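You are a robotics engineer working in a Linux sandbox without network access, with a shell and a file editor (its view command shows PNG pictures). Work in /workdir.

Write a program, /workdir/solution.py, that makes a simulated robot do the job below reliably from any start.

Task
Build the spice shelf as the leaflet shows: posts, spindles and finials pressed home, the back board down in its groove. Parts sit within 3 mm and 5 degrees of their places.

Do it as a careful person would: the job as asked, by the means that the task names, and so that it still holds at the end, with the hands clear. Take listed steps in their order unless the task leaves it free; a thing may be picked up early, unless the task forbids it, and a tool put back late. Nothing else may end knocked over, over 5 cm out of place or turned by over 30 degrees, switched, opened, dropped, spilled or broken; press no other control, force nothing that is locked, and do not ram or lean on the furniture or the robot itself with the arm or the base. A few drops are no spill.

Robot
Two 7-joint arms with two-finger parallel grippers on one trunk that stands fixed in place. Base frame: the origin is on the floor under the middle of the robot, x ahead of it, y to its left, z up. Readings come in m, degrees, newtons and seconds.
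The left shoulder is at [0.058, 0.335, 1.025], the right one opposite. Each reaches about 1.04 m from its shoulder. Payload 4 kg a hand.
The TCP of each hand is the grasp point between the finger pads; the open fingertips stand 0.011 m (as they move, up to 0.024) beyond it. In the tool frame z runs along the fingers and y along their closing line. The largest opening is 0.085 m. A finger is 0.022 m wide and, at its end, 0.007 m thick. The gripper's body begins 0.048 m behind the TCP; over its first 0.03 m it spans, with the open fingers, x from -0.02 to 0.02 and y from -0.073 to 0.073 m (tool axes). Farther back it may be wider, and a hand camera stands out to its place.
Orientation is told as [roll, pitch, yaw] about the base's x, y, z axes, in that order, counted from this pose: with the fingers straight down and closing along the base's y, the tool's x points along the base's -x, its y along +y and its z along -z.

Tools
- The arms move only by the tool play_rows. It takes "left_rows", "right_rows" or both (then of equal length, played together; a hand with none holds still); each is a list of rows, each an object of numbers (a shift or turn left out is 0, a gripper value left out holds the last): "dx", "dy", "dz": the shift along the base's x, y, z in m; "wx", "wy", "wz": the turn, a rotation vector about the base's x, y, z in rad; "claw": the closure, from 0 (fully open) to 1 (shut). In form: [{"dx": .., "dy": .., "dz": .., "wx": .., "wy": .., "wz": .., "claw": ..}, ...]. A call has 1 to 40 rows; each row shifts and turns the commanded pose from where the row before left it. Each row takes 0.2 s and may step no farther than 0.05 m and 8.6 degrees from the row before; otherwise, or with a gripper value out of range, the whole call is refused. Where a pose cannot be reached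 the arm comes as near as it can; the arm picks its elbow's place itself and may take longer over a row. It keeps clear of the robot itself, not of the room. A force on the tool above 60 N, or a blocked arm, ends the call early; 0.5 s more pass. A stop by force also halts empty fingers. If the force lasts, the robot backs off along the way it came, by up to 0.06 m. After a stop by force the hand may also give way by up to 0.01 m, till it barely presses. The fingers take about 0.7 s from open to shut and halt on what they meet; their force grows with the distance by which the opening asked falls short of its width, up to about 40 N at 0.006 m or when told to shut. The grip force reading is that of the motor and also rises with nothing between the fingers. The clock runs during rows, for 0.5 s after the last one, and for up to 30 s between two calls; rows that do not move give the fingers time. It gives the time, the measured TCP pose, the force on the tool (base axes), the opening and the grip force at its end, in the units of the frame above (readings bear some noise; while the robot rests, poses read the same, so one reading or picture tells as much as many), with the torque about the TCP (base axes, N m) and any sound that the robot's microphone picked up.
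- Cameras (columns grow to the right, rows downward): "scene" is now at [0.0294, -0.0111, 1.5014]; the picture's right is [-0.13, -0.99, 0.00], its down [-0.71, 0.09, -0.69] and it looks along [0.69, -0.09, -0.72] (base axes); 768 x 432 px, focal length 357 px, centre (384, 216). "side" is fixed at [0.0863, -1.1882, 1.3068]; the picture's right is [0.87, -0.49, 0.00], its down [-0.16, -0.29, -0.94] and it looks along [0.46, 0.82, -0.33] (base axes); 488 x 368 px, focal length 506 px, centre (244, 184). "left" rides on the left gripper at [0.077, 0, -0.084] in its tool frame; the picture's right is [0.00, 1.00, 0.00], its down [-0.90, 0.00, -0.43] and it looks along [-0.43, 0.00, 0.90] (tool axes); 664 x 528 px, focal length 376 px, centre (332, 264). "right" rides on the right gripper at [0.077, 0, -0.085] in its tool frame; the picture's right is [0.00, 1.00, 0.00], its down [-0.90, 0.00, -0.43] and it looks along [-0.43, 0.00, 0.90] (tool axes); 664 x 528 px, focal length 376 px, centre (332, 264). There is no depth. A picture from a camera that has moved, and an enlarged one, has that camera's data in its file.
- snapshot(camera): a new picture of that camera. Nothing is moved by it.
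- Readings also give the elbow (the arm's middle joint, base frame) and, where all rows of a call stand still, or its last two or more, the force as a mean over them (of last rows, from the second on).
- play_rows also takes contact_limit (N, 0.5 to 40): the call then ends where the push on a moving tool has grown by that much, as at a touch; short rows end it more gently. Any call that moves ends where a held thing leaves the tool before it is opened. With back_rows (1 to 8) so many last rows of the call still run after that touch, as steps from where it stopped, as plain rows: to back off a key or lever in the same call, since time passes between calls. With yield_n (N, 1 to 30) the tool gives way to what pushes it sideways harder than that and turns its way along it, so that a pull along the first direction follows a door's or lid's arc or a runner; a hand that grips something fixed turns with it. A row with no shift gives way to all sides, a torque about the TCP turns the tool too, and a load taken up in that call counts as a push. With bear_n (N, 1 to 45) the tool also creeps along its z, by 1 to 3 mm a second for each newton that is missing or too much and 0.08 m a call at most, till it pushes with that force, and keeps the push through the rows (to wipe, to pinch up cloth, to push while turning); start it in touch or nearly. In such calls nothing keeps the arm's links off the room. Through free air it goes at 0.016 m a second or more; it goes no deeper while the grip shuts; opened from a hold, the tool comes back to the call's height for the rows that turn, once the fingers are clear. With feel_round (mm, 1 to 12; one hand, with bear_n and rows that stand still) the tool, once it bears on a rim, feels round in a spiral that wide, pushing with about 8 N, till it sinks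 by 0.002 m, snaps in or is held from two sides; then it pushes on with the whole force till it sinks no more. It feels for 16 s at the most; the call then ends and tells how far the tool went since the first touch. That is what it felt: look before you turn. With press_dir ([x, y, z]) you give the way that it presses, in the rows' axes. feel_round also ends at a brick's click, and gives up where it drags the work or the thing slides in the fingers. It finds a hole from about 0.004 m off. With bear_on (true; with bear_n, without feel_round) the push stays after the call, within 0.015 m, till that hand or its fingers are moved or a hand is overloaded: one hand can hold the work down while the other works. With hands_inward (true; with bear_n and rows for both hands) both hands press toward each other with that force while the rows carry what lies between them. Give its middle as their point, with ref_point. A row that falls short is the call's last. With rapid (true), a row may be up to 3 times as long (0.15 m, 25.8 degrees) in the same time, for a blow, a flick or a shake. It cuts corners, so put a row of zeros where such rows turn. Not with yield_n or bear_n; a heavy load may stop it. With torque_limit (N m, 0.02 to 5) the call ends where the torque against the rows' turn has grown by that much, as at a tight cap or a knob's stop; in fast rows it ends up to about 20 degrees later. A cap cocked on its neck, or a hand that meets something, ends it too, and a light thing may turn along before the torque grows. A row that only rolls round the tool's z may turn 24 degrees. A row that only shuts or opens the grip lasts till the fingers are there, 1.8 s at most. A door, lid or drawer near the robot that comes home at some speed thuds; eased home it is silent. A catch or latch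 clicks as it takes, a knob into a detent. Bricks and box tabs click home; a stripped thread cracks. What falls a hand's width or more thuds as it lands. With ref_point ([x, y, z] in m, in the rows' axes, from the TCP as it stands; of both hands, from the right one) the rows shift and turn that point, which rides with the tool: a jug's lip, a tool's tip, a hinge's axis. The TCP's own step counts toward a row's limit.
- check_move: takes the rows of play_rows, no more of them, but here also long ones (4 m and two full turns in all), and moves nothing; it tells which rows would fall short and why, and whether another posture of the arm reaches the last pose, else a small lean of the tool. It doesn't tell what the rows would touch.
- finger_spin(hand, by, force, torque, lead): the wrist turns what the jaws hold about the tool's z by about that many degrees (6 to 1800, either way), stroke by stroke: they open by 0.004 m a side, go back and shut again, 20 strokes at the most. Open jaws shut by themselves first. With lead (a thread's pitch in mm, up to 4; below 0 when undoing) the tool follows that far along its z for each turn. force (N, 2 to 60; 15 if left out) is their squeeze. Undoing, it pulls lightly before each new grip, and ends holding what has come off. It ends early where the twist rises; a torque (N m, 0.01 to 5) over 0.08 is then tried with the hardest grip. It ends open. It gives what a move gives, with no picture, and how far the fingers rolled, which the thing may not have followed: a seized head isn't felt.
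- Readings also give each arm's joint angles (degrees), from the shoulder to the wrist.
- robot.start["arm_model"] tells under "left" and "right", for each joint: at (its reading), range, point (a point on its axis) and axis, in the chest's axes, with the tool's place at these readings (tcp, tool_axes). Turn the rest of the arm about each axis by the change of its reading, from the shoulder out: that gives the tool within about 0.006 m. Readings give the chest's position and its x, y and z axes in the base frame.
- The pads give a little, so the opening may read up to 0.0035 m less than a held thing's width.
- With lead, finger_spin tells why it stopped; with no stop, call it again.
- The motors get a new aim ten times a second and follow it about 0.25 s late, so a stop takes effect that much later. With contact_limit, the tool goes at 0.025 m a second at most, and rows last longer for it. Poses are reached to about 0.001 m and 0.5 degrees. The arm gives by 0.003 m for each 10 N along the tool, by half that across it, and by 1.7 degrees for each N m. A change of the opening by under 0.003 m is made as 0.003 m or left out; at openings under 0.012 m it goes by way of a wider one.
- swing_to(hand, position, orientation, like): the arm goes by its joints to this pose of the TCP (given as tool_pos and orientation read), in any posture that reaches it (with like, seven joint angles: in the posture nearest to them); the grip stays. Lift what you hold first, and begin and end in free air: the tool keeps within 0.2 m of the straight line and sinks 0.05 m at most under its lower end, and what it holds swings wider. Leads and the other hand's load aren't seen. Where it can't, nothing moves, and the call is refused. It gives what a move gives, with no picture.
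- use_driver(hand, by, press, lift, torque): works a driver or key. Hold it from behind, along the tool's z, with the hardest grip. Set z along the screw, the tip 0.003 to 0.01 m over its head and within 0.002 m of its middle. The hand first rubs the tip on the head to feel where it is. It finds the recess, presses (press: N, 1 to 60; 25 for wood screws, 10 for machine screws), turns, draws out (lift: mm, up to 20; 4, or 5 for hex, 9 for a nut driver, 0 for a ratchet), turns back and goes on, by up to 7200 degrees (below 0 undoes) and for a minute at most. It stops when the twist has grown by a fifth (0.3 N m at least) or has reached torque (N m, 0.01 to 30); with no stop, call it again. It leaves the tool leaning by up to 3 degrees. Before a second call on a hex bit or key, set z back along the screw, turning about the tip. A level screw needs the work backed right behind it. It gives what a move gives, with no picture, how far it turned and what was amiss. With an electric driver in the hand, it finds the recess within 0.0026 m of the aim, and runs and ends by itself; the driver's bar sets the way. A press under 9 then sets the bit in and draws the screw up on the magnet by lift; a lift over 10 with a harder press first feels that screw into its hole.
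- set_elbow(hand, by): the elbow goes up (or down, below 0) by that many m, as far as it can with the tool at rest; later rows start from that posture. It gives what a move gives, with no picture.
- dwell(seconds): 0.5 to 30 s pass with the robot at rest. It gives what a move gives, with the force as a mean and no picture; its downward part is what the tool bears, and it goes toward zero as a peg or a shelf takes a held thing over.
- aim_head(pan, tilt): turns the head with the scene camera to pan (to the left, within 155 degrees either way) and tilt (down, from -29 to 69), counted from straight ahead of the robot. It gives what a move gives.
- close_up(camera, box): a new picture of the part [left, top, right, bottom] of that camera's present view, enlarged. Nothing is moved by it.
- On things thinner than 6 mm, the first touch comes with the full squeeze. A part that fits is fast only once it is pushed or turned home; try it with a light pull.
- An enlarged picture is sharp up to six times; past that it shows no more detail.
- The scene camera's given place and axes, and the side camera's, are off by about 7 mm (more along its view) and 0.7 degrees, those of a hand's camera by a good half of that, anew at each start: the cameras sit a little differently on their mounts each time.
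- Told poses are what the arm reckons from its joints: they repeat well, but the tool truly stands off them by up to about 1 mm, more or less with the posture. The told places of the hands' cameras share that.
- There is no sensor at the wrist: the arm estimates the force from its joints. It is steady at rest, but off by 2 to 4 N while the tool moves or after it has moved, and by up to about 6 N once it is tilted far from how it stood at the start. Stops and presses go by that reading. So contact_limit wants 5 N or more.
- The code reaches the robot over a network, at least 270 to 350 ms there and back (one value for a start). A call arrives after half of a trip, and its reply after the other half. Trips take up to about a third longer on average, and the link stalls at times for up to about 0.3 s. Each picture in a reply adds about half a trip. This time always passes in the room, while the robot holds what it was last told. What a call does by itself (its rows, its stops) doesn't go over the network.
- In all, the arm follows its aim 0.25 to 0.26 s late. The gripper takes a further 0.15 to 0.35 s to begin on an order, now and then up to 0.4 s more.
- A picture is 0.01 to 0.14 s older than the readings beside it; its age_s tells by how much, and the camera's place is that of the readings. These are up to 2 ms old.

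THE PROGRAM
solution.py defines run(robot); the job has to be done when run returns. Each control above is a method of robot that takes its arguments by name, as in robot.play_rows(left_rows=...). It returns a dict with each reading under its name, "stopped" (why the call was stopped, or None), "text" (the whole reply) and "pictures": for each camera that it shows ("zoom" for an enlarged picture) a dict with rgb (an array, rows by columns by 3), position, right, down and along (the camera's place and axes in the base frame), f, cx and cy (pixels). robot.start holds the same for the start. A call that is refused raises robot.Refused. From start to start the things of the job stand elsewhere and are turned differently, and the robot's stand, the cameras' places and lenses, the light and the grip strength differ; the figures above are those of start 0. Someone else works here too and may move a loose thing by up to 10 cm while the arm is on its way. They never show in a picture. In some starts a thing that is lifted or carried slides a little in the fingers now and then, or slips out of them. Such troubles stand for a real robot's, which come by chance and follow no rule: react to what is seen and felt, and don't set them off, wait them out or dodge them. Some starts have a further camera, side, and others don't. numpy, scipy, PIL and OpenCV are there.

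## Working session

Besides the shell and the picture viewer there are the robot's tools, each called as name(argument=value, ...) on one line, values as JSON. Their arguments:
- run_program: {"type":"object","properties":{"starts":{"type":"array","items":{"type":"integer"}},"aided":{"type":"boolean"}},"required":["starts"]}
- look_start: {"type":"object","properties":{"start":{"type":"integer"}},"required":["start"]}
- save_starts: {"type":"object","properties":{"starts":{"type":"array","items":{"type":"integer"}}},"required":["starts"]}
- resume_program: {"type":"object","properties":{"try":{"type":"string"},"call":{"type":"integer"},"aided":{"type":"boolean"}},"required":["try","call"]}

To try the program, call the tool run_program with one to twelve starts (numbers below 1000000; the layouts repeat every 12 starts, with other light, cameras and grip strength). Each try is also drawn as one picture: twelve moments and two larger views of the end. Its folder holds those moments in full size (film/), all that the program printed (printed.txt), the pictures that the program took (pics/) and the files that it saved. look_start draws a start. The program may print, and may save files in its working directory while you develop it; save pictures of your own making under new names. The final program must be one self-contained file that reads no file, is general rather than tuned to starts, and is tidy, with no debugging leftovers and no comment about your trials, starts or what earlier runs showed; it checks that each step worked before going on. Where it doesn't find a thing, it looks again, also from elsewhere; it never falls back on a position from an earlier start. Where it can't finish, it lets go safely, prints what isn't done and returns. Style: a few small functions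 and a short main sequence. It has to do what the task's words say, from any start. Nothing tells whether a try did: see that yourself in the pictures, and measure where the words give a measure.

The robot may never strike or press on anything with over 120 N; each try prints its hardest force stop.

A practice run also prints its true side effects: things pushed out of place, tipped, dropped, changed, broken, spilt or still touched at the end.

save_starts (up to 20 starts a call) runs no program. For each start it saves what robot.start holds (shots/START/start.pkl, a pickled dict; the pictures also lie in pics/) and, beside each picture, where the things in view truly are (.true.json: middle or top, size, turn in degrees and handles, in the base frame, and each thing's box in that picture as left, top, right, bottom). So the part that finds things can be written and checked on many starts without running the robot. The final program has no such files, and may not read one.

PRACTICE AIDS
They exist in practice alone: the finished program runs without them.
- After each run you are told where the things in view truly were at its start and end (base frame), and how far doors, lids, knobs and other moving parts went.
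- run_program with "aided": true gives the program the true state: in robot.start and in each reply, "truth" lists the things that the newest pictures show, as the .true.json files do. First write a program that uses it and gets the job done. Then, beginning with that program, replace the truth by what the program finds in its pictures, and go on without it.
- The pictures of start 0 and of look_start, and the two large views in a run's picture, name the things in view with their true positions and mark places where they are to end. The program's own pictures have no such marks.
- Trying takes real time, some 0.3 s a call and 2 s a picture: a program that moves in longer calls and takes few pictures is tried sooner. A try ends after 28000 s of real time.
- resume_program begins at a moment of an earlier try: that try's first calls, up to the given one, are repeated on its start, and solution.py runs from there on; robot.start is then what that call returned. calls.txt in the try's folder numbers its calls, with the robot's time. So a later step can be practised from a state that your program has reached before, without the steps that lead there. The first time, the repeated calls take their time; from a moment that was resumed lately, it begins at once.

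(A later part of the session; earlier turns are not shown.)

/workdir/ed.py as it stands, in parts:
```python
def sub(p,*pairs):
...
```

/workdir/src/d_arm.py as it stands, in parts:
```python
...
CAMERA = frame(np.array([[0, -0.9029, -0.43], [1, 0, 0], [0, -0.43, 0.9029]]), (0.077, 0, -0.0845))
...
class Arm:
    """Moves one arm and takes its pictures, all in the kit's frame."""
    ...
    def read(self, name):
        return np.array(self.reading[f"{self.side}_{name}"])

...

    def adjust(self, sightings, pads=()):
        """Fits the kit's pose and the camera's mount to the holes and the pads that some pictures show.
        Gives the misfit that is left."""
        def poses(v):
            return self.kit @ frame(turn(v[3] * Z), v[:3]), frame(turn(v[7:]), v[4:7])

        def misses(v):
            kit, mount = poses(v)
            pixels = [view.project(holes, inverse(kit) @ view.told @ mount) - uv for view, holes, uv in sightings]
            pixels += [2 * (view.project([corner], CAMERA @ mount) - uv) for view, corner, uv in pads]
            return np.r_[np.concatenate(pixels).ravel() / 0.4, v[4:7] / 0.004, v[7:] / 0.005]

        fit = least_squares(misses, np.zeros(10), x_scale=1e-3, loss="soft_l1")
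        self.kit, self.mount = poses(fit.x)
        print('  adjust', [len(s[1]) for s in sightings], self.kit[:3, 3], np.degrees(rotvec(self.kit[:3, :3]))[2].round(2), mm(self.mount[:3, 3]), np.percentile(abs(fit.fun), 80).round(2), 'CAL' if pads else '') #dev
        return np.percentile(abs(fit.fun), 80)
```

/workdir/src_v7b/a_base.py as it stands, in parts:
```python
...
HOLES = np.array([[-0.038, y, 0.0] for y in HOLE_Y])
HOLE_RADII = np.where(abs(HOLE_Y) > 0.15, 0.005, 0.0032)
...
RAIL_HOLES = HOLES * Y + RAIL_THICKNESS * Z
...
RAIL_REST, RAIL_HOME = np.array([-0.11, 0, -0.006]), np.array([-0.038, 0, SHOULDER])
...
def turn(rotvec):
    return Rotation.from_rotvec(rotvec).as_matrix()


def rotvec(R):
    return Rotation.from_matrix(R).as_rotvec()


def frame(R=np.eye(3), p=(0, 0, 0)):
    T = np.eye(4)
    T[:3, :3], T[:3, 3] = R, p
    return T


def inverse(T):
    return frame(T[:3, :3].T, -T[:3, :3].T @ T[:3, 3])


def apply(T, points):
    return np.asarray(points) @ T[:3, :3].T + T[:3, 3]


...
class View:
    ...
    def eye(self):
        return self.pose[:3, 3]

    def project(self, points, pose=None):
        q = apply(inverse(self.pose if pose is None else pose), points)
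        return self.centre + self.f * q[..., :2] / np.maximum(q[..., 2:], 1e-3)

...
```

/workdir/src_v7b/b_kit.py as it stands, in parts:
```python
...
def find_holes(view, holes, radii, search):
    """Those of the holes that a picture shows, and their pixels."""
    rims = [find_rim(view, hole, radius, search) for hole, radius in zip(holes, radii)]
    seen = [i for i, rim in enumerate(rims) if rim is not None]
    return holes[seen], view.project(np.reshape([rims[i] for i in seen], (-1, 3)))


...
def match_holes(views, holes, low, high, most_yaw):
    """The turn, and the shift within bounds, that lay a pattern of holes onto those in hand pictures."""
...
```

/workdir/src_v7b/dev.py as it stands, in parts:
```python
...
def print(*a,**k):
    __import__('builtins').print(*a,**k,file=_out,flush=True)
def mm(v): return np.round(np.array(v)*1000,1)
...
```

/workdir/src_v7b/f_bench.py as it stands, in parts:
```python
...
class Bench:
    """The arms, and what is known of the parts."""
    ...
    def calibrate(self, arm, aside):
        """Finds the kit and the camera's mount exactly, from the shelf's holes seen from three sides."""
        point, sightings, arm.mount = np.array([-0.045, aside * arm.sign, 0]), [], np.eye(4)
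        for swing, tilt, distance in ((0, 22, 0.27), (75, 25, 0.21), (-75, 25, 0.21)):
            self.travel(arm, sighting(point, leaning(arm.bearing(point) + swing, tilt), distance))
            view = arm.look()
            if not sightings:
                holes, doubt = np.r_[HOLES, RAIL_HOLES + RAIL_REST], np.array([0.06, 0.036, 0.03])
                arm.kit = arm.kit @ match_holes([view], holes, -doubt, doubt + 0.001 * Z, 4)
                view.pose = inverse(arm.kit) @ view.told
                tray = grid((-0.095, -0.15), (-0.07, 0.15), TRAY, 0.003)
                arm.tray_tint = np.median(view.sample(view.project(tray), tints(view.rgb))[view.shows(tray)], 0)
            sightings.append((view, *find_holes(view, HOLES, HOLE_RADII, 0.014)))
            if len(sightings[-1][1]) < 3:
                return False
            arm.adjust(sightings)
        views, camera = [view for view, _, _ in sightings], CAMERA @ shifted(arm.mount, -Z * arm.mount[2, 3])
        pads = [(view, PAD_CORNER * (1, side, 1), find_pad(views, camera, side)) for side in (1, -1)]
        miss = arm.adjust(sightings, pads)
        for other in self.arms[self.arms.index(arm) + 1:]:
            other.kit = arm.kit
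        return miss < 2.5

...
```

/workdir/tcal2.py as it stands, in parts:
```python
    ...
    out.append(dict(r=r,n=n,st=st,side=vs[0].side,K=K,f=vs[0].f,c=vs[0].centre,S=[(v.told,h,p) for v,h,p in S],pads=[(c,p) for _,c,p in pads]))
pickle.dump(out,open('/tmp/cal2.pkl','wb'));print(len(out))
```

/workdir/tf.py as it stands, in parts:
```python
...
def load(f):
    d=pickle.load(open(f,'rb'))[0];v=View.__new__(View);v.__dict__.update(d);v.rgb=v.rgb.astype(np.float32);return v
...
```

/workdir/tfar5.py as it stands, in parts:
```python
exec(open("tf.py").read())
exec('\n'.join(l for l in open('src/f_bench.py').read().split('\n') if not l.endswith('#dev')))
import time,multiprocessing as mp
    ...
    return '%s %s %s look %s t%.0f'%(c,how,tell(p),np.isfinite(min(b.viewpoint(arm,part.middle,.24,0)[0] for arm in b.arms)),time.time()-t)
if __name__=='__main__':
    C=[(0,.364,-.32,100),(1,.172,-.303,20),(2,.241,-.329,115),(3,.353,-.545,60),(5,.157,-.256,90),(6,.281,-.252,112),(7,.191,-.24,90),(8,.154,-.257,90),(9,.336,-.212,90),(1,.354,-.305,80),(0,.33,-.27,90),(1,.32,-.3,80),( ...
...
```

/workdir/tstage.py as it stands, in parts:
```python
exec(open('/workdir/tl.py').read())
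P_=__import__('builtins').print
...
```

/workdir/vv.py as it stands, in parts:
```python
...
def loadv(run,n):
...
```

```bash
cd /workdir && cat > tcal3.py <<'E'
exec(open('/workdir/tl.py').read())
D=pickle.load(open('/tmp/cal2.pkl','rb'))
def proj(d,P,pose):
    q=apply(inverse(pose),P);return d['c']+d['f']*q[...,:2]/q[...,2:]
def fit(d,sp,sr,px=.4,pad=2,pads=True):
    def poses(v): return d['K']@frame(turn(v[3]*Z),v[:3]),frame(turn(v[7:10]),v[4:7])
    def parts(v):
        kit,mount=poses(v);e=v[10:].reshape(-1,6)*np.repeat([sp,sr],3)
        h=[proj(d,H,inverse(kit)@T@frame(turn(x[3:]),x[:3])@mount)-uv for (T,H,uv),x in zip(d['S'],e)]
        p=[proj(d,[c],CAMERA@mount)-uv for c,uv in d['pads']]
        return np.concatenate(h).ravel(),np.concatenate(p).ravel()
    def misses(v):
        h,p=parts(v)
        return np.r_[h/px,p*pad/.4*pads,v[4:7]/.004,v[7:10]/.005,v[10:]]
    f=least_squares(misses,np.zeros(28),x_scale=np.r_[[1e-3]*10,[1]*18],loss='soft_l1')
    h,p=parts(f.x);return f.x,np.percentile(abs(h),80),p
if __name__=='__main__':
    res={}
    for name,a in dict(old=(0,0),p5=(.0005,0,.15),p5r=(.0005,.001,.15),p3r=(.0003,.0005,.15),p5r2=(.0005,.002,.15)).items():
        R=[fit(d,*a) for d in D];V=np.array([r[0] for r in R]);h=np.array([r[1] for r in R]);p=np.array([abs(r[2]).max() for r in R]);res[name]=R
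        e=V[:,:4]*[1e3,1e3,1e3,57.3]
        print(name,'mean',e.mean(0).round(2),'std',e.std(0).round(2),'mad',(1.48*np.median(abs(e-np.median(e,0)),0)).round(2),'max',abs(e).max(0).round(2),'h',np.percentile(h,[50,95,100]).round(2),'pad',np.percentile(p,[50,95,100]).round(2))
        for i in np.argsort(-np.linalg.norm(e[:,:3],axis=1))[:4]: print('   ',D[i]['r'],D[i]['side'],e[i].round(2),mm(V[i,4:7]),np.degrees(V[i,7:10]).round(2),h[i].round(2),R[i][2].round(1))
        for i,d in enumerate(D):
            if d['st']==765: print('   *',d['side'],e[i].round(2),mm(V[i,4:7]),np.degrees(V[i,7:10]).round(2),h[i].round(2),R[i][2].round(1))
E
time python3 tcal3.py
```

```text
old mean [ 0.03 -0.02 -0.15 -0.  ] std [0.47 0.5  0.49 0.14] mad [0.38 0.39 0.39 0.13] max [1.79 1.61 1.83 0.48] h [0.2  0.47 1.35] pad [0.05 0.11 0.23]
    030_start765 right [1.71 0.72 1.56 0.02] [-1.1  1.1 -2.3] [0.36 0.32 0.6 ] 1.29 [ 0.1  0.2  0.2 -0.1]
    030_start765 right [ 1.79  0.45  1.25 -0.35] [-0.8  1.2 -2.1] [0.36 0.17 0.71] 1.33 [ 0.1  0.2  0.2 -0.1]
    014_start32 right [-1.13 -0.79 -1.74  0.06] [-2.6 -3.3  2.4] [ 0.07 -0.03  0.17] 0.33 [-0. -0. -0. -0.]
    030_start765 right [ 1.48  0.49  1.29 -0.25] [-0.6  1.2 -2.1] [0.33 0.09 0.77] 1.35 [ 0.1  0.2  0.2 -0.1]
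   * left [ 0.41  0.03 -0.02  0.07] [-3. -1. -6.] [ 0.5  -0.35  0.22] 0.18 [-0.   0.1  0.   0. ]
   * right [ 1.48  0.49  1.29 -0.25] [-0.6  1.2 -2.1] [0.33 0.09 0.77] 1.35 [ 0.1  0.2  0.2 -0.1]
   * right [1.71 0.72 1.56 0.02] [-1.1  1.1 -2.3] [0.36 0.32 0.6 ] 1.29 [ 0.1  0.2  0.2 -0.1]
   * right [ 1.79  0.45  1.25 -0.35] [-0.8  1.2 -2.1] [0.36 0.17 0.71] 1.33 [ 0.1  0.2  0.2 -0.1]
p5 mean [ 0.01 -0.02 -0.15 -0.  ] std [0.45 0.45 0.46 0.12] mad [0.39 0.33 0.37 0.12] max [1.72 1.42 1.74 0.41] h [0.07 0.1  0.26] pad [0.01 0.03 0.04]
    014_start32 right [-1.15 -0.87 -1.74  0.07] [-2.7 -3.3  2.4] [0.06 0.02 0.14] 0.07 [ 0.  0.  0. -0.]
    020_start300 right [-1.72  0.47 -0.75  0.41] [ 2.2 -1.8 -5.4] [ 0.24 -0.05 -0.15] 0.1 [-0. -0. -0.  0.]
    028_start743 left [-0.82 -1.3  -1.06 -0.14] [ 2.3 -1.7 -0.7] [ 0.16  0.2  -0.23] 0.07 [-0. -0. -0.  0.]
    020_start301 left [-0.8  -0.12 -1.65 -0.31] [ 1.   1.6 -9. ] [ 0.17  0.15 -0.15] 0.06 [0. 0. 0. 0.]
   * left [ 0.21  0.1  -0.14  0.09] [-3.1 -1.2 -5.9] [ 0.37 -0.31  0.2 ] 0.06 [-0.  0.  0. -0.]
   * right [ 0.87  0.43  0.84 -0.2 ] [-0.7  0.9 -2. ] [0.1  0.16 0.77] 0.24 [-0.  0.  0. -0.]
   * right [ 1.05  0.72  1.22 -0.1 ] [-0.5  0.8 -2.1] [0.11 0.08 0.73] 0.15 [-0.  0.  0. -0.]
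   * right [ 1.16  0.37  1.02 -0.18] [-0.8  0.9 -2. ] [0.1  0.2  0.73] 0.26 [ 0.  0.  0. -0.]
p5r mean [ 0.01 -0.03 -0.15 -0.  ] std [0.45 0.44 0.47 0.13] mad [0.39 0.32 0.38 0.12] max [1.75 1.38 1.74 0.42] h [0.05 0.07 0.09] pad [0.01 0.03 0.03]
    014_start32 right [-1.16 -0.89 -1.74  0.07] [-2.7 -3.3  2.4] [0.05 0.03 0.14] 0.05 [ 0.  0.  0. -0.]
    020_start300 right [-1.75  0.54 -0.77  0.42] [ 2.2 -1.8 -5.4] [ 0.22 -0.05 -0.15] 0.06 [-0. -0. -0.  0.]
    020_start301 left [-0.82 -0.13 -1.67 -0.32] [ 1.   1.6 -9. ] [ 0.16  0.15 -0.15] 0.05 [-0.  0.  0.  0.]
    028_start743 left [-0.81 -1.3  -1.05 -0.15] [ 2.4 -1.7 -0.7] [ 0.16  0.18 -0.23] 0.06 [-0. -0. -0.  0.]
   * left [ 0.21  0.12 -0.14  0.09] [-3.1 -1.2 -5.9] [ 0.36 -0.31  0.2 ] 0.05 [-0.  0.  0. -0.]
   * right [ 1.04  0.31  0.79 -0.22] [-0.6  0.9 -2. ] [0.11 0.13 0.78] 0.07 [-0.  0.  0. -0.]
   * right [ 1.22  0.61  1.24 -0.13] [-0.5  0.8 -2.1] [0.13 0.07 0.73] 0.06 [-0.  0.  0. -0.]
   * right [ 1.3   0.14  1.01 -0.2 ] [-0.8  0.9 -2. ] [0.11 0.17 0.75] 0.07 [ 0.  0.  0. -0.]
p3r mean [ 0.01 -0.02 -0.15 -0.  ] std [0.45 0.45 0.47 0.13] mad [0.39 0.33 0.39 0.13] max [1.75 1.41 1.74 0.42] h [0.06 0.08 0.1 ] pad [0.02 0.04 0.05]
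    014_start32 right [-1.14 -0.87 -1.74  0.07] [-2.7 -3.3  2.4] [0.06 0.02 0.15] 0.06 [ 0.  0.  0. -0.]
    020_start300 right [-1.75  0.48 -0.8   0.42] [ 2.2 -1.8 -5.4] [ 0.23 -0.04 -0.15] 0.07 [-0. -0. -0.  0.]
    030_start765 right [ 1.18  0.75  1.34 -0.13] [-0.5  0.9 -2.1] [0.14 0.08 0.73] 0.08 [ 0.  0.  0. -0.]
    028_start743 left [-0.82 -1.31 -1.06 -0.14] [ 2.3 -1.7 -0.7] [ 0.16  0.2  -0.23] 0.06 [-0. -0. -0.  0.]
   * left [ 0.25  0.08 -0.12  0.09] [-3.1 -1.2 -5.9] [ 0.39 -0.32  0.2 ] 0.06 [-0.  0.  0.  0.]
   * right [ 0.99  0.45  0.84 -0.21] [-0.7  0.9 -2. ] [0.13 0.14 0.78] 0.08 [ 0.  0.  0. -0.]
   * right [ 1.18  0.75  1.34 -0.13] [-0.5  0.9 -2.1] [0.14 0.08 0.73] 0.08 [ 0.  0.  0. -0.]
   * right [ 1.31  0.38  1.1  -0.19] [-0.8  1.  -2. ] [0.14 0.19 0.74] 0.09 [ 0.  0.  0. -0.]
p5r2 mean [ 0.   -0.04 -0.16 -0.  ] std [0.45 0.42 0.47 0.13] mad [0.37 0.33 0.38 0.12] max [1.76 1.42 1.73 0.43] h [0.05 0.07 0.08] pad [0.01 0.02 0.03]
    014_start32 right [-1.15 -0.9  -1.73  0.08] [-2.7 -3.3  2.4] [0.05 0.03 0.14] 0.05 [ 0.  0.  0. -0.]
    020_start300 right [-1.76  0.6  -0.79  0.43] [ 2.2 -1.8 -5.4] [ 0.2  -0.04 -0.15] 0.06 [-0. -0. -0.  0.]
    020_start301 left [-0.85 -0.17 -1.69 -0.32] [ 1.   1.6 -9. ] [ 0.14  0.14 -0.15] 0.05 [-0.  0.  0.  0.]
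    028_start743 left [-0.82 -1.32 -1.05 -0.16] [ 2.4 -1.7 -0.7] [ 0.16  0.16 -0.22] 0.05 [-0. -0. -0.  0.]
   * left [ 0.19  0.17 -0.16  0.1 ] [-3.2 -1.2 -5.8] [ 0.34 -0.28  0.19] 0.05 [-0.  0.  0. -0.]
   * right [ 1.13  0.11  0.79 -0.24] [-0.5  0.9 -2. ] [0.12 0.08 0.8 ] 0.06 [-0.  0.  0. -0.]
   * right [ 1.3   0.42  1.22 -0.16] [-0.4  0.8 -2.1] [0.13 0.03 0.75] 0.05 [-0.  0.  0. -0.]
   * right [ 1.38 -0.16  1.01 -0.23] [-0.6  0.9 -2. ] [0.1  0.11 0.77] 0.06 [-0.  0.  0. -0.]
real	1m49.902s
user	1m49.789s
sys	0m0.082s
```

```bash
cd /workdir && cat src/c_parts.py
```

```text
# ---------------------------------------------------------------- the turned parts

class Kind:
    """A part's shape in its own frame. solids: convex pieces, by their corners; boxes: they take it in;
    core: balls that fill it; tint: its brightness, redness and yellowness (least, most) over those of the tray."""

    def __init__(self, name, solids, boxes, tint=()):
        self.name, self.solids, self.boxes, self.tint = name, np.array(solids), np.array(boxes), np.array(tint)
        self.length, self.centre = np.ptp(self.solids, axis=(0, 1)).max(), self.solids[..., 2].mean()
        self.points = np.array([point for box in self.boxes.reshape(-1, 3, 2) for point in itertools.product(
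            *(np.linspace(low, high, 2 + int((high - low) / 0.016)) for low, high in box))])
        self.core = np.pad(self.points, ((0, 0), (0, 1)))

    def middle(self, pose):
        return apply(pose, Z * self.centre)


class Turned(Kind):
    """profile: (height, radius) in mm from the lower end; pin: how far that end goes into its
    hole; grips: heights at which it may be held; sockets: places where it can stand."""

    def __init__(self, name, count, profile, pin, grips, sockets, tint):
        height, radius = np.array(profile).T / 1e3
        rings = radius[:, None, None] * [heading(a) for a in range(0, 360, 15)] + height[:, None, None] * Z
        r, thin, top = radius.max(), radius[-2 if pin else -1], height[-1]
        super().__init__(name, np.concatenate([rings[:-1], rings[1:]], 1),
                         [(-r, r, -r, r, pin, min(pin + SHOULDER, top)), (-thin, thin, -thin, thin, 0, top)], tint)
        along = np.linspace(0, top, 200)
        self.centre = np.average(along, weights=np.interp(along, height, radius) ** 2)
        self.count, self.pin, self.grips, self.sockets, self.radius = count, pin, grips, sockets, r
        along = np.arange(0.003, top - 0.002, 0.001)
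        self.stations = along - self.centre
        self.radii = np.where((along > pin) & (along < pin + SHOULDER), r, thin)
        self.core = np.c_[np.outer(along, Z), np.interp(along, height, radius)]

    def standing(self, point):
        return frame(p=point - self.pin * Z)

    def laid(self, middle, axis):
        axis, across = unit(axis), unit(np.cross(Z, axis) + 1e-9 * Y)
        return frame(np.stack([np.cross(across, axis), across, axis], 1), middle - axis * self.centre)

    def lying(self, point, azimuth):
        """Its pose with its middle over a point, bridging whatever is under it."""
        least = floor_under(point + self.stations[:, None] * heading(azimuth)) + self.radii
        behind, ahead = np.ix_(self.stations < 0, self.stations > 0)
        slope = (least[ahead] - least[behind]) / (self.stations[ahead] - self.stations[behind])
        height = least[behind] - slope * self.stations[behind]
        return self.laid(np.r_[point[:2], height.max()], heading(azimuth) + slope.flat[height.argmax()] * Z)

    def plainest(self, pose):
        """The pose in which it simply lies or stands in a socket, if that is all but the same as a measured one."""
        ends = np.outer([0, self.length], Z)
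        plain = [self.lying(self.middle(pose), azimuth_of(pose[:3, 2])), *map(self.standing, self.sockets)]
        return next((T for T in plain if abs(apply(T, ends) - apply(pose, ends)).max() < 0.0035), pose)


POST = Turned(
    "post", 2, pin=0.009, grips=(0.04, 0.046, 0.032, 0.024, 0.052, 0.013), sockets=HOLES[[8, 0]],
    profile=[(0, 3.3), (1.8, 4.75), (9, 4.75), (9, 10), (17, 10), (20, 8), (31.5, 9.8), (43, 8), (46, 10),
             (54, 10), (54, 4), (73, 4), (76, 2.3)],
    tint=[(-9, 9), (0.08, 0.6), (-0.25, 0.3)])
SPINDLE = Turned(
    "spindle", 7, pin=0.009, grips=(0.03, 0.025, 0.052, 0.011), sockets=np.r_[SPINDLE_RESTS, HOLES],
    profile=[(0, 1.7), (2, 3), (9, 3), (9, 6.5), (13, 6.5), (15, 4.6), (19, 6), (25, 6.8), (34, 5.9),
             (45.5, 4.4), (49.5, 6.5), (54, 6.5), (54, 3), (60.5, 3), (63, 1.6)],
    tint=[(-0.8, 9), (-0.18, 0.0), (-0.23, -0.025)])
FINIAL = Turned(
    "finial", 2, pin=0.0, grips=(0.0125,), sockets=POST.sockets + (SHOULDER + RAIL_THICKNESS) * Z,
    profile=[(0, 8), (3, 8), (4, 7.2), (8.5, 9.3), (12.5, 10), (17.5, 8.7), (22, 5)],
    tint=[(-9, 9), (-0.2, 0.4), (0.3, 3.0)])
SPINDLE_ROW = Kind("spindles", np.concatenate([apply(SPINDLE.standing(hole), SPINDLE.solids) for hole in HOLES[1:-1]]),
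                   SPINDLE.boxes, SPINDLE.tint)
RAIL_BOX = (-0.01, 0.01, -0.176, 0.176, 0, RAIL_THICKNESS)
RAIL = Kind("rail", [corners(*RAIL_BOX)], [RAIL_BOX], POST.tint)
BOARD = Kind("back board", [[(x, 0.165 * y, z) for x in (-0.004, 0.004) for y in np.linspace(-1, 1, 13)
                             for z in (0, 0.066 + 0.022 * np.cos(y * np.pi / 2))]],
             [(-0.004, 0.004, -y, y, 0, top) for y, top in ((0.165, 0.074), (0.125, 0.083), (0.07, 0.088))],
             [(-9, 9), (-0.45, -0.15), (-0.17, 0.25)])
EASEL = turn(np.pi / 6 * Y)
LEAFLET = Kind("leaflet", [corners(0, 0, -0.21, 0.21, 0, 0.3), corners(0, 0.194, -0.21, 0.21, 0, 0) @ EASEL],
               [(0, 0.17, -0.21, 0.21, 0, 0.3)], [(-9, 9), (-0.18, -0.04), (-9, 9)])
LEAFLET_ROOM = Kind("room for the leaflet", LEAFLET.solids,
                    [(x, 0.5, -0.33, 0.33, -0.06, top) for x, top in ((0.165, 0.03), (0.185, 0.09), (0.21, 0.25))])


class Part:
    def __init__(self, kind, pose):
        self.kind, self.pose, self.built = kind, pose, False

    @property
    def middle(self):
        return self.kind.middle(self.pose)

    @property
    def level(self):
        """True if it stands upright or lies flat."""
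        return self.pose[2, 2] > 0.999 or abs(self.pose[2, 2]) < 0.001


def resting(kind, pose):
    """A pose raised or lowered till the part touches what is under it."""
    points = apply(pose, kind.points)
    return shifted(pose, (floor_under(points) - points[:, 2]).max() * Z)


def covered(view, solids):
    """The pixels that some convex solids cover: the window round them, and a mask of it."""
    uv = view.project(solids)
    low = np.clip(uv.min((0, 1)) - 12, 0, view.size - 2).astype(int)
    high = np.clip(uv.max((0, 1)) + 12, low + 2, view.size).astype(int)
    fine = np.zeros(4 * (high - low)[::-1], np.uint8)
    for points in np.clip(4 * (uv - low), -3e4, 3e4).astype(np.int32):
        cv2.fillConvexPoly(fine, cv2.convexHull(points), 255)
    mask = cv2.resize(fine, tuple((high - low).tolist()), interpolation=cv2.INTER_AREA)
    return np.s_[low[1]:high[1], low[0]:high[0]], mask / np.float32(255)


def region(view, solids):
    whole = np.zeros(view.rgb.shape[:2], bool)
    window, mask = covered(view, solids)
    whole[window] = mask > 0
    return whole


def slopes(image, blur):
    """Each pixel's squared slope, and the cosine and sine of twice its direction times that."""
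    image = cv2.GaussianBlur(image.astype(np.float32), (0, 0), blur)
    gx, gy = (np.atleast_3d(cv2.Sobel(image, -1, *order, scale=1 / 8)) for order in ((1, 0), (0, 1)))
    xx, yy, xy = ((a * b).sum(-1) for a, b in ((gx, gx), (gy, gy), (gx, gy)))
    return xx + yy, np.stack([xx - yy, 2 * xy], -1)


class Evidence:
    """What a picture says for and against a part at a pose: by its colour and by its outline.
    A post has the colour of the shelf and the holders; on those it shows as a rough patch."""

    def __init__(self, view, kind):
        self.view, self.kind = view, kind
        tint = tints(cv2.GaussianBlur(view.rgb, (0, 0), 1.0)) - view.tray_tint
        inside = np.minimum(tint - kind.tint[:, 0], kind.tint[:, 1] - tint).min(-1)
        self.votes = np.clip(inside / 0.04, -1, 1).astype(np.float32)
        if kind is FINIAL:
            self.votes = cv2.morphologyEx(self.votes, cv2.MORPH_CLOSE, np.ones((int(view.f / 75) | 1,) * 2))
        weights, blur = ((0.5, 3, 3), 1.6) if kind is SPINDLE else ((1, 2, 1), 1.2)
        power, directions = slopes(tints(view.rgb) * weights, blur)
        if kind is POST:
            patch = np.ones((int(0.0045 * view.f / view.eye[2]) | 1,) * 2)
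            rough = np.clip(cv2.morphologyEx(np.sqrt(power), cv2.MORPH_CLOSE, patch) / 0.012 - 2, -1, 1)
            most = np.where(region(view, PLAIN_OAK) & ~view.hidden, rough, ~region(view, OAK))
            self.votes = np.minimum(self.votes, most)
        if kind is RAIL:
            self.votes = np.minimum(self.votes, ~region(view, OAK))
        self.votes[view.hidden & ((self.votes < 0) | (kind is SPINDLE))] = 0
        self.edges = directions / (cv2.dilate(power, np.ones((5, 5))) + 0.015 ** 2)[..., None]

    def outline(self, pose):
        return covered(self.view, apply(pose, self.kind.solids))

    def terms(self, pose):
        """The sum of the colour votes and the length of outline that lies on edges; the most of both."""
        window, mask = self.outline(pose)
        power, directions = slopes(mask, 1.2)
        length = np.sqrt(power)
        along = (directions * self.edges[window]).sum(-1) / (length + 1e-3)
        return np.array([[(self.votes[window] * mask).sum(), along.sum()], [mask.sum(), length.sum()]])

    def score(self, pose):
        middle = self.kind.middle(pose)
        weight = 0.012 * self.view.f / np.linalg.norm(middle - self.view.eye)
        return self.terms(pose)[0] @ (1, weight)

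    def quality(self, pose):
        found, most = self.terms(pose)
        return found / (most + 1)

    def accepts(self, pose):
        colour, edge = self.quality(pose)
        print('      q', self.kind.name, mm(self.kind.middle(pose)), pose[:3, 2].round(2), round(colour, 2), round(edge, 2)) #dev
        in_view = self.view.shows(self.kind.middle(pose), border=15)
        return in_view and min(colour, edge) > 0.28 and colour + 3 * edge > 1.4

    def blank(self, part):
        """Takes a part that is accounted for out of the picture; one of another colour may hide what is sought."""
        window, mask = covered(self.view, apply(part.pose, part.kind.solids))
        hidden = cv2.dilate(mask, np.ones((5, 5))) > 0
        if part.kind is self.kind or (part.kind, self.kind) == (RAIL, POST):
            self.votes[window][hidden], self.edges[window][hidden] = 0, 0
        self.votes[window][hidden] = self.votes[window][hidden].clip(0)

    def likeness(self, azimuth):
        """For each pixel, roughly how well a part fits that lies there and points this way."""
        middle = self.view.spot(self.view.centre, 0)
        window, mask = self.outline(self.kind.laid(middle, heading(azimuth)))
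        power, directions = slopes(mask, 1.2)
        length = np.sqrt(power)
        kernel = np.dstack([mask / mask.sum(), 3 * directions / (length[..., None] + 1e-3) / length.sum()])
        anchor = (self.view.centre - (window[1].start, window[0].start)).astype(int).tolist()
        return sum(cv2.filter2D(image, -1, kernel[..., i].copy(), anchor=anchor, borderType=cv2.BORDER_CONSTANT)
                   for i, image in enumerate([self.votes, *cv2.split(self.edges)]))

    def ridge(self, points):
        """How much each point stands out as the middle of something of the part's colour and thickness."""
        radius = self.view.f * self.kind.radius / self.view.eye[2]
        ridges = cv2.GaussianBlur(self.votes, (0, 0), 0.4 * radius) - cv2.GaussianBlur(self.votes, (0, 0), 2 * radius)
        return self.view.sample(self.view.project(points), ridges)

    def refine(self, pose):
        """Slides and turns a part on the level till it fits best."""
        def nudged(v):
            return shifted(pivoted(pose, v[2] * Z, self.kind.middle(pose)), v * (1, 1, 0))

        return nudged(climb(lambda v: self.score(nudged(v)), np.zeros(3), [0.002, 0.002, 0.003 / self.kind.length]))


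def climb(score, start, steps):
    for size in (1, 0.3):
        simplex = start + size * np.r_[np.zeros((1, len(steps))), np.diag(steps)]
        start = minimize(lambda v: -score(v), start, method="Nelder-Mead",
                         options={"initial_simplex": simplex, "maxfev": 15 * len(steps)}).x
    return start


def settled(view, kind, pixel, azimuth):
    """The pose of a lying part whose middle a pixel shows."""
    height = kind.radius
    for _ in range(3):
        pose = kind.lying(view.spot(pixel, height), azimuth)
        height = kind.middle(pose)[2]
    return pose


def fitted(evidence, pose):
    """Fits a part to the picture from a pose; one that lies is laid anew on what is under it."""
    view, kind, pose = evidence.view, evidence.kind, evidence.refine(pose)
    if pose[2, 2] > 0.9:
        return pose
    return evidence.refine(settled(view, kind, view.project(kind.middle(pose)), azimuth_of(pose[:3, 2])))


def mean_quality(evidences, pose):
    return np.mean([evidence.quality(pose) for evidence in evidences], 0)


def triangulate(evidences, point, span, hints=()):
    """The pose of a part that lies or leans anyhow near a point, from pictures taken from several sides; hints
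    are parts as one picture has shown them. A guess is the part's middle and a third of its length along its axis."""
    kind, chance = evidences[0].kind, np.random.default_rng(0)

    def score(guess):
        return sum(evidence.score(kind.laid(guess[:3], guess[3:])) for evidence in evidences)

    def ranked(guesses):
        guesses[:, 3:] = unit(guesses[:, 3:]) * kind.length / 3
        points = guesses[:, None, :3] + (kind.core[::5, 2:3] - kind.centre) * unit(guesses[:, None, 3:])
        ridges = np.array([evidence.ridge(points) for evidence in evidences])
        return guesses[np.argsort(-(ridges.min(0) + ridges.mean(0)) @ kind.core[::5, 3])]

    middles = point * (1, 1, 0) + chance.uniform((-span, -span, TABLE), (span, span, 0.04), (30000, 3))
    guesses, peaks = ranked(np.c_[middles, chance.normal(size=middles.shape)])[:1000], []
    while len(guesses) and len(peaks) < 3:
        near = np.linalg.norm(guesses[:, :3] - guesses[0, :3], axis=1) < 0.03
        group, guesses = guesses[near], guesses[~near]
        for spread in (0.006, 0.003, 0.0015):
            group = ranked(chance.choice(group[:20], 1000) + chance.normal(0, spread, (1000, 6)))
        peaks.append(climb(score, group[0], [0.002] * 6))
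    peaks += [climb(score, np.r_[hint.middle, hint.pose[:3, 2] * kind.length / 3], [0.002] * 6) for hint in hints]
    best = max(peaks, key=lambda guess: mean_quality(evidences, kind.laid(guess[:3], guess[3:])) @ (1, 3))
    ends = [climb(score, climb(score, np.r_[best[:3], way * best[3:]], [0.002] * 6), [0.001] * 6) for way in (1, -1)]
    global MARGIN; MARGIN = abs(score(ends[0]) - score(ends[1])) / abs(score(ends[0])) #dev
    best = max(ends, key=lambda guess: score(guess) * (1 + 0.03 * (unit(guess[3:])[2] > 0.85)))
    return kind.plainest(kind.laid(best[:3], best[3:]))


def fallen_rail(evidences):
    """The rail's pose from pictures taken from several sides. It is sought by its holes, and by its outline
    as it would be on its narrow side; flat is taken for what is all but flat."""
    def score(pose):
        return sum(evidence.score(pose) for evidence in evidences)

    def fit(seed):
        def nudged(v):
            return shifted(pivoted(seed, v[2:], RAIL.middle(seed)), (v[0], 0, v[1]))

        return nudged(climb(lambda v: score(nudged(v)), np.zeros(5), [0.002, 0.002, 0.01, 0.2, 0.01]))

    views = [evidence.view for evidence in evidences]
    row = match_holes(views, HOLES * Y, (-0.22, -0.02, -0.02), (0.08, 0.02, 0.075), 6)
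    seeds = [row @ frame(turn(roll * Y)) @ frame(p=-RAIL_THICKNESS * Z) for roll in (-0.7, 0, 0.7)]
    upended = [resting(RAIL, frame(turn(yaw * Z) @ turn(np.pi / 2 * Y), x * X))
               for x in np.arange(-0.2, -0.05, 0.003) for yaw in (-0.04, 0, 0.04)]
    fits = list(map(fit, seeds + [max(upended, key=score)]))
    global DBG; DBG = np.r_[np.array([score(f) for f in fits]) / max(map(score, fits)), np.mean([e.quality(max(fits, key=score)) for e in evidences], 0)] #dev
    pose = max(fits, key=score)
    flat = resting(RAIL, frame(turn(rotvec(pose[:3, :3]) * Z), RAIL.middle(pose)))
    return flat if pose[2, 2] > 0.98 and abs(pose[2, 3] - flat[2, 3]) < 0.003 else pose


def find_leaflet(views):
    """The leaflet's pose from pictures of both its ends."""
    evidences = [Evidence(view, LEAFLET) for view in views]

    def pose(v):
        return frame(turn(v[2] * Z) @ EASEL, (v[0], v[1], TABLE))

    def score(v):
        return sum(evidence.score(pose(v)) for evidence in evidences)

    return pose(climb(score, max(grid((0.19, -0.14), (0.2, 0.15), 0, 0.02)[0], key=score), [0.01, 0.01, 0.05]))


def locate_rail(view, pose):
    """Slides and turns the rail till its holes lie on those in a picture."""
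    holes, pixels = find_holes(view, apply(pose, RAIL_HOLES), RAIL_RADII, 0.012)
    print('   rail holes', len(holes), mm(pose[:3, 3])) #dev
    return fit_holes(view, holes, pixels, [0.01, 0.01, 0, 0, 0, 0.03]) @ pose if len(holes) > 1 else pose


def detect(evidence):
    """All the parts of a kind that a picture from above shows."""
    view, kind, found = evidence.view, evidence.kind, []

    def consider(seeds):
        pose = max((fitted(evidence, seed) for seed in seeds), key=evidence.score)
        if evidence.accepts(pose):
            found.append(Part(kind, pose))
            evidence.blank(found[-1])

    for socket in kind.sockets[view.shows(kind.sockets)]:
        if evidence.quality(kind.standing(socket)) @ (1, 3) > 0.7:
            consider([kind.standing(socket)])
    azimuths = np.arange(0, 360, 10 if kind.pin else 45)
    maps = np.array([evidence.likeness(azimuth) for azimuth in azimuths])
    likely = maps.max(0)
    for _ in range(10):
        row, column = np.unravel_index(likely.argmax(), likely.shape)
        if likely[row, column] < 0.7:
            break
        pixel, azimuth = np.array([column, row]) + 0.5, azimuths[maps[:, row, column].argmax()]
        print('      peak', kind.name, pixel, likely[row, column].round(2)) #dev
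        cv2.circle(likely, (int(column), int(row)), int(2.5 * view.f * kind.radius / view.eye[2]), 0, -1)
        seeds = [settled(view, kind, pixel, azimuth + spin) for spin in range(0, 360, 180 if kind.pin else 90)]
        middle = kind.middle(seeds[0])
        if -0.3 < middle[0] < 0.4 and abs(middle[1]) < 0.56:
            consider(seeds + ([] if kind.pin else [kind.standing(middle - kind.radius * Z)]))
    return found
```

```bash
cd /workdir && cat src/e_plan.py; cat ed.py; python3 - <<'E'
import pickle,collections,numpy as np
D=pickle.load(open('/tmp/cal2.pkl','rb'))
print(collections.Counter(tuple(len(s[1]) for s in d['S']) for d in D))
print(collections.Counter(len({round(h[1],3) for s in d['S'] for h in s[1]}) for d in D))
E
```

```text
# ---------------------------------------------------------------- room, holds and ways

def room(poses, balls, parts, fixtures=FIXTURES):
    """For each pose, how near the balls that it carries come to the parts and the fixtures."""
    points = (balls[:, :3] @ poses[:, :3, :3].transpose(0, 2, 1) + poses[:, None, :3, 3]).astype(np.float32)
    least = np.full(len(poses), 0.05)
    for pose, boxes in [(np.eye(4), np.insert(fixtures, 4, -0.3, axis=1))] + [(p.pose, p.kind.boxes) for p in parts]:
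        local = np.moveaxis(apply(inverse(pose).astype(np.float32), points), -1, 0)
        for box in boxes.astype(np.float32).reshape(-1, 3, 2):
            out = [np.maximum(low - axis, axis - high) for axis, (low, high) in zip(local, box)]
            distance = np.sqrt(sum(np.maximum(o, 0) ** 2 for o in out)) + np.minimum(np.max(out, 0), 0)
            least = np.minimum(least, (distance - balls[:, 3]).min(1))
    return least


def apart(part, others):
    return room(part.pose[None], part.kind.core, others, FIXTURES[:0])[0]


class Holds:
    """Ways to hold a part: the tool's poses in the part's frame with a cost for each, the width
    of the grip and the opening before it. spins are the turns that leave the part as it was;
    slant is how steep the fingers' closing line may be, and dip how steep the fingers must be."""

    def __init__(self, rated, width, opening, spins=(0,), reach=REACH, lift=0.05, slant=0.27, dip=0.45):
        self.poses, self.costs = np.array([pose for pose, _ in rated]), np.array([cost for _, cost in rated])
        self.width, self.opening, self.reach = width, opening, reach
        self.lift, self.slant, self.dip = lift, slant, dip
        self.spins = np.array([frame(turn(spin * Z)) for spin in np.radians(spins)])


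def pinch(point, along, closing, width, aside, inset):
    """The tool's pose that has a point on its pads, aside of their middle and inset from their tips."""
    R = np.stack([np.cross(closing, along), closing, along], 1)
    return frame(R, point - R @ (aside, 0, fingertip(width) - inset))


PAD_SPOTS = [(0, 0.012), (0, 0.008), (0, 0.005), (0.003, 0.008), (-0.003, 0.008),
             (0.005, 0.0055), (-0.005, 0.0055), (0.007, 0.0035), (-0.007, 0.0035)]


def side_holds(kind):
    width, rated = 2 * kind.radius, []
    for angle, flip, (rank, grip), (aside, inset) in itertools.product(
            np.radians(np.arange(0, 151, 10)), (1, -1), enumerate(kind.grips), PAD_SPOTS):
        along = -np.sin(angle) * X - np.cos(angle) * Z
        rated.append((pinch(grip * Z, along, flip * Y, width, aside, inset), 0.3 * rank + (0.006 / inset) ** 2))
    return Holds(rated, width, width + 0.011, range(0, 360, 10))


def end_holds(kind):
    """Grips on both ends of a part; a finial is round enough to be gripped aslant, too."""
    rated = [(pinch(kind.length / 2 * Z, X, np.cos(angle) * Z + np.sin(angle) * Y, kind.length, aside, inset),
              1.5 + (0.006 / inset) ** 2)
             for angle in np.radians(np.arange(0, 360, 180 if kind.pin else 20)) for aside, inset in PAD_SPOTS]
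    return Holds(rated, kind.length, min(kind.length + 0.011, OPEN), range(0, 360, 10))


def top_holds(kind):
    """The shut fingers' ends on the top of a part."""
    rated = [(pinch(kind.length * Z, -np.sin(angle) * X - np.cos(angle) * Z, Y, 0, 0, 0), (angle / 0.1) ** 2)
             for angle in np.radians([0, 5, 10, 15])]
    return Holds(rated, 0, 0, range(0, 360, 10))


def shove_holds(kind, toward):
    """The shut fingers behind a lying part, their ends a little under its axis, or on top of it to roll it."""
    rated, sideways = [], not toward[2]
    edge = kind.length / 2 * Z - toward * (0, kind.radius, kind.length / 2)
    for roll, lean, aside in itertools.product(range(0, 360, 30), (0, 10, -10, 25, -25, 40, -40), (0, 1, -1)):
        R = turn(np.radians(roll) * X) @ turn(np.radians(lean) * Y) @ np.stack([-Z, Y, X], 1)
        tips = [edge + 0.003 * X - (0.002 + 0.011 * abs(toward @ R[:, :2]).sum()) * toward]
        if abs(toward @ R[:, 0]) > 0.9 and sideways:
            tips += [kind.centre * Z + (0.005 - kind.radius) * X + ahead * toward for ahead in (-0.005, 0, 0.005)]
        offset = aside * np.cross(X, toward) * (0.22 * kind.length if sideways else 0.004)
        cost = abs(aside) + abs(np.sin(np.radians(2 * roll)))
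        rated += [(frame(R, tip + offset - R[:, 2] * fingertip(0)), cost + 0.3 * rank) for rank, tip in enumerate(tips)]
    return Holds(rated, 0, 0)


def rake_holds(kind, toward, past):
    """The side of the shut fingers, held nearly level, on top of a lying part and reaching some way past it."""
    rated, level = [], np.stack([-X, np.cross(toward, X), -toward], 1)
    for swing, pitch, roll in np.radians(list(itertools.product(range(-50, 51, 5), (20, 25, 30), (0, 35, -35)))):
        R = turn(swing * X) @ level @ turn(-pitch * Y)
        tcp = kind.centre * Z + R @ (kind.radius + 0.007, 0, past - fingertip(0))
        rated.append((frame(R @ turn(roll * Z), tcp), abs(swing) + abs(roll)))
    return Holds(rated, 0, 0, reach=FULL_REACH, slant=0.8, dip=0.3)


def strip_grips(points, width, inset):
    """Grips across the rail or the back board, with the hand leaning along it."""
    return [(pinch(point, np.sin(angle) * Y - np.cos(angle) * Z, flip * X, width, 0, inset), (point[1] / 0.02) ** 2)
            for point in points for angle in np.radians(np.arange(-50, 51, 5)) for flip in (1, -1)]


def rail_holds(roll, spare, insets):
    """Grips with the fingers rolled about the rail's length; aslant, they take it by two of its edges."""
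    rolled, middle = np.radians(roll) * Y, RAIL.centre * Z
    width = abs(turn(rolled)[0]) @ (0.02, 0, RAIL_THICKNESS)
    rated = [(pivoted(pose, rolled, middle), cost + 300 * (0.009 - inset) + abs(np.sin(2 * rolled[1])))
             for inset in insets if inset > 0 or roll % 90 == 0
             for pose, cost in strip_grips(middle + np.outer([0, -0.02, 0.02, -0.04, 0.04], Y), width, inset)]
    return Holds(rated, width, width + spare, slant=0.8)


RAIL_HOLDS = rail_holds(0, 0.014, (0.009, 0.005))
BOARD_HOLDS = Holds(strip_grips([np.array([0, y, 0.079]) for y in np.linspace(-0.04, 0.04, 9)], 0.008, 0.013),
                    0.008, 0.036, reach=FULL_REACH, lift=0)


def best_spins(arm, pose, holds, parts, wanted=True):
    """For each hold on a part at a pose, the cost of the easiest pose of the tool, and that pose."""
    tools = pose @ holds.spins[None] @ holds.poses[:, None]
    down, slant = -tools[..., 2, 2], abs(tools[..., 2, 1])
    costs = np.full(down.shape, np.inf)
    open_to = (down > holds.dip) & (slant < holds.slant) & np.reshape(wanted, (-1, 1))
    raised = tools[open_to] + np.pad(holds.lift * Z[:, None], ((0, 1), (3, 0)))
    costs[open_to] = np.maximum(arm.strain(tools[open_to], holds.reach), arm.strain(raised, holds.reach))
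    costs += 1.5 * (1 - down) + 1.8 * (slant / holds.slant) ** 2
    for failed in arm.tried:
        costs += 3 * (abs((tools - failed) * (1, 1, 1, 20)).max((2, 3)) < 0.25)
    open_to = np.isfinite(costs)
    if open_to.any():
        closed = hand_balls(holds.width)
        gap = room(tools[open_to], np.r_[hand_balls(holds.opening), closed[closed[:, 3] == 0]], parts)
        costs[open_to] += np.where(gap > 0.001, 0.0015 / np.maximum(gap, 0.001), np.inf)
    return costs.min(1), tools[np.arange(len(tools)), costs.argmin(1)]


class Plan:
    """The cheapest way for an arm to take a part to one of some goals; each goal has a cost of its own."""

    def __init__(self, arm, part, holds, goals, others):
        self.arm, self.part, self.holds, self.start, self.cost = arm, part, holds, part.pose, np.inf
        picking, picks = best_spins(arm, part.pose, holds, others)
        for goal, extra in goals if np.isfinite(picking).any() else []:
            placing, places = best_spins(arm, goal, holds, others, np.isfinite(picking))
            costs = holds.costs + picking + placing + extra
            if costs.min() < self.cost:
                self.cost, self.goal = costs.min(), goal
                self.pick, self.place = picks[costs.argmin()], places[costs.argmin()]

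    def picking(self):
        """The tool's pose on the part as it has last been seen; None if that has moved off."""
        part = self.part
        shift = part.middle - part.kind.middle(self.start)
        print('  shift', mm(shift)) #dev
        if np.linalg.norm(shift) > 0.005 or part.pose[:3, 2] @ self.start[:3, 2] < 0.98:
            return None
        if isinstance(part.kind, Turned) and part.pose[2, 2] > 0.9:
            return shifted(self.pick, shift)
        return part.pose @ inverse(self.start) @ self.pick

    def placing(self):
        """The tool's pose that has the held part at its goal."""
        spun = self.place @ inverse(self.pick) @ self.start
        return frame(spun[:3, :3], self.goal[:3, 3]) @ inverse(self.arm.hold)


def cheapest(plans):
    plan = min(plans, key=lambda plan: plan.cost, default=None)
    return plan if plan and np.isfinite(plan.cost) else None


def way(arm, target, parts):
    """The lowest way to a target that keeps clear of things: straight up, across, straight down."""
    start, balls = arm.pose, arm.balls
    for height in min(start[2, 3], target[2, 3]) + np.arange(0, 0.3, 0.01):
        up, over = (shifted(T, Z * max(height - T[2, 3], 0)) for T in (start, target))
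        if room(np.array([arm.within_reach(T) for T in [up] + arm.line(up, over, 0.05)]), balls, parts).min() > 0.012:
            break
    upright, across = (0.07, 0.07) if arm.load else (0.1, 0.18)
    poses = arm.line(start, up, upright) + arm.line(up, over, across) + arm.line(over, target, upright)
    return [arm.within_reach(T) for T in poses]
def sub(p,*pairs):
    p='/workdir/src/'+p;s=open(p).read()
    for a,b in zip(pairs[::2],pairs[1::2]):
        if isinstance(a,tuple):
            i=s.index(a[0]);j=s.index(a[1],i) if a[1] else len(s);s=s[:i]+b+s[j:]
        else:
            assert a in s,(p,a);s=s.replace(a,b)
    open(p,'w').write(s)
Counter({(8, 6, 7): 50, (9, 7, 7): 41, (9, 6, 7): 37, (8, 7, 7): 25, (8, 7, 6): 22, (9, 7, 8): 16, (9, 7, 6): 11, (8, 6, 8): 8, (8, 6, 6): 8, (9, 6, 8): 4, (9, 6, 6): 2, (8, 7, 8): 1, (8, 5, 6): 1})
Counter({9: 226})
```

```bash
cd /workdir && cp -r src src_v7c && python3 - <<'E'
from ed import sub
s=open('/workdir/src/b_kit.py').read()
s+='''

def find_shelf(view):
    """The shelf's pose in a hand picture. Its row of holes also fits one place further along, but for their sizes."""
    doubt = np.array([0.06, 0.036, 0.03])
    pose = match_holes([view], np.r_[HOLES, RAIL_HOLES + RAIL_REST], -doubt, doubt + 0.001 * Z, 4)
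    return max((pose @ frame(p=y * Y) for y in (0, -0.04, 0.04)),
               key=lambda pose: len(find_holes(view, apply(pose, HOLES), HOLE_RADII, 0.01)[0]))
'''
open('/workdir/src/b_kit.py','w').write(s)
sub('f_bench.py','''                holes, doubt = np.r_[HOLES, RAIL_HOLES + RAIL_REST], np.array([0.06, 0.036, 0.03])
                arm.kit = arm.kit @ match_holes([view], holes, -doubt, doubt + 0.001 * Z, 4)
''','''                arm.kit = arm.kit @ find_shelf(view)
''','''            if len(sightings[-1][1]) < 3:
''','''            if len(sightings[-1][1]) < (3 if swing else 7):
''','return miss < 2.5','return miss < 0.4')
sub('d_arm.py',('    def adjust(self, sightings',None),'''    def adjust(self, sightings, pads=()):
        """Fits the kit's pose and the camera's mount to the holes and the pads that some pictures show; the
        tool may stand a little off its told pose in each. Gives the misfit that is left, in pixels."""
        def poses(v):
            return self.kit @ frame(turn(v[3] * Z), v[:3]), frame(turn(v[7:10]), v[4:7])

        def pixels(v):
            kit, mount = poses(v)
            misses = [view.project(holes, inverse(kit) @ view.told @ frame(turn(off[3:]), off[:3]) @ mount) - uv
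                      for (view, holes, uv), off in zip(sightings, v[10:].reshape(-1, 6))]
            misses += [view.project([corner], CAMERA @ mount) - uv for view, corner, uv in pads]
            return np.concatenate(misses).ravel()

        doubt = np.repeat([0.004, 0.005] + [0.0005, 0.001] * len(sightings), 3)
        fit = least_squares(lambda v: np.r_[pixels(v) / 0.15, v[4:] / doubt], np.zeros(4 + len(doubt)),
                            x_scale=1e-3, loss="soft_l1")
        miss = np.percentile(abs(pixels(fit.x)), 80)
        self.kit, self.mount = poses(fit.x)
        print('  adjust', [len(s[1]) for s in sightings], self.kit[:3, 3], np.degrees(rotvec(self.kit[:3, :3]))[2].round(2), mm(self.mount[:3, 3]), miss.round(2), 'CAL' if pads else '') #dev
        return miss
''')
E
cat > tcal4.py <<'E'
exec(open('/workdir/vv.py').read().split("if __name__")[0])
import time
D=pickle.load(open('/tmp/cal2.pkl','rb'));rng=np.random.default_rng(int(sys.argv[1]));pr=print;print=lambda *a,**k:None
E=[];alias=0;t0=time.process_time()
for d in D[int(sys.argv[1])::2]:
    vs=[loadv(d['r'],k) for k in range(d['n']-2,d['n']+1)]
    for trial in range(2):
        a=Arm.__new__(Arm);a.mount=np.eye(4);a.sign=1
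        a.kit=vs[0].kit if trial==0 else d['K']@frame(turn(rng.normal(0,.025)*Z),rng.normal(0,1,3)*(.012,.016,.006))
        k0=a.kit
        it=iter(vs)
        def look():
            v=next(it);v.pose=inverse(a.kit)@v.told@a.mount;return v
        a.look=look;a.bearing=lambda p:0
        b=Bench.__new__(Bench);b.travel=lambda *x:None;b.arms=[a]
        ok=b.calibrate(a,.03);e=inverse(d['K'])@a.kit
        E.append(np.r_[e[:3,3]*1e3,np.degrees(rotvec(e[:3,:3])[2])])
        if not ok or abs(E[-1]).max()>2: pr(d['r'],d['side'],trial,ok,E[-1].round(1),'start',mm((inverse(d['K'])@k0)[:3,3]),np.degrees(rotvec((inverse(d['K'])@k0)[:3,:3])[2]).round(1))
E=np.array(E);pr(len(E),E.std(0),abs(E).max(0),(time.process_time()-t0)/len(E))
E
(OMP_NUM_THREADS=1 python3 tcal4.py 0 > /tmp/c0.txt 2>&1 &) ; OMP_NUM_THREADS=1 timeout 560 python3 tcal4.py 1; sleep 5; cat /tmp/c0.txt
```

```text
028_start734 left 1 False [70.8 -1.9  1.6 -0.8] start [ 19.2 -36.5   1.6] 0.7
226 [4.7165 0.4611 0.4742 0.1347] [70.7885  1.8662  1.6785  0.8058] 1.7929228654690266
226 [0.4531 0.4529 0.4589 0.1325] [1.7035 1.5949 1.5808 0.3946] 1.8075036135707965
```

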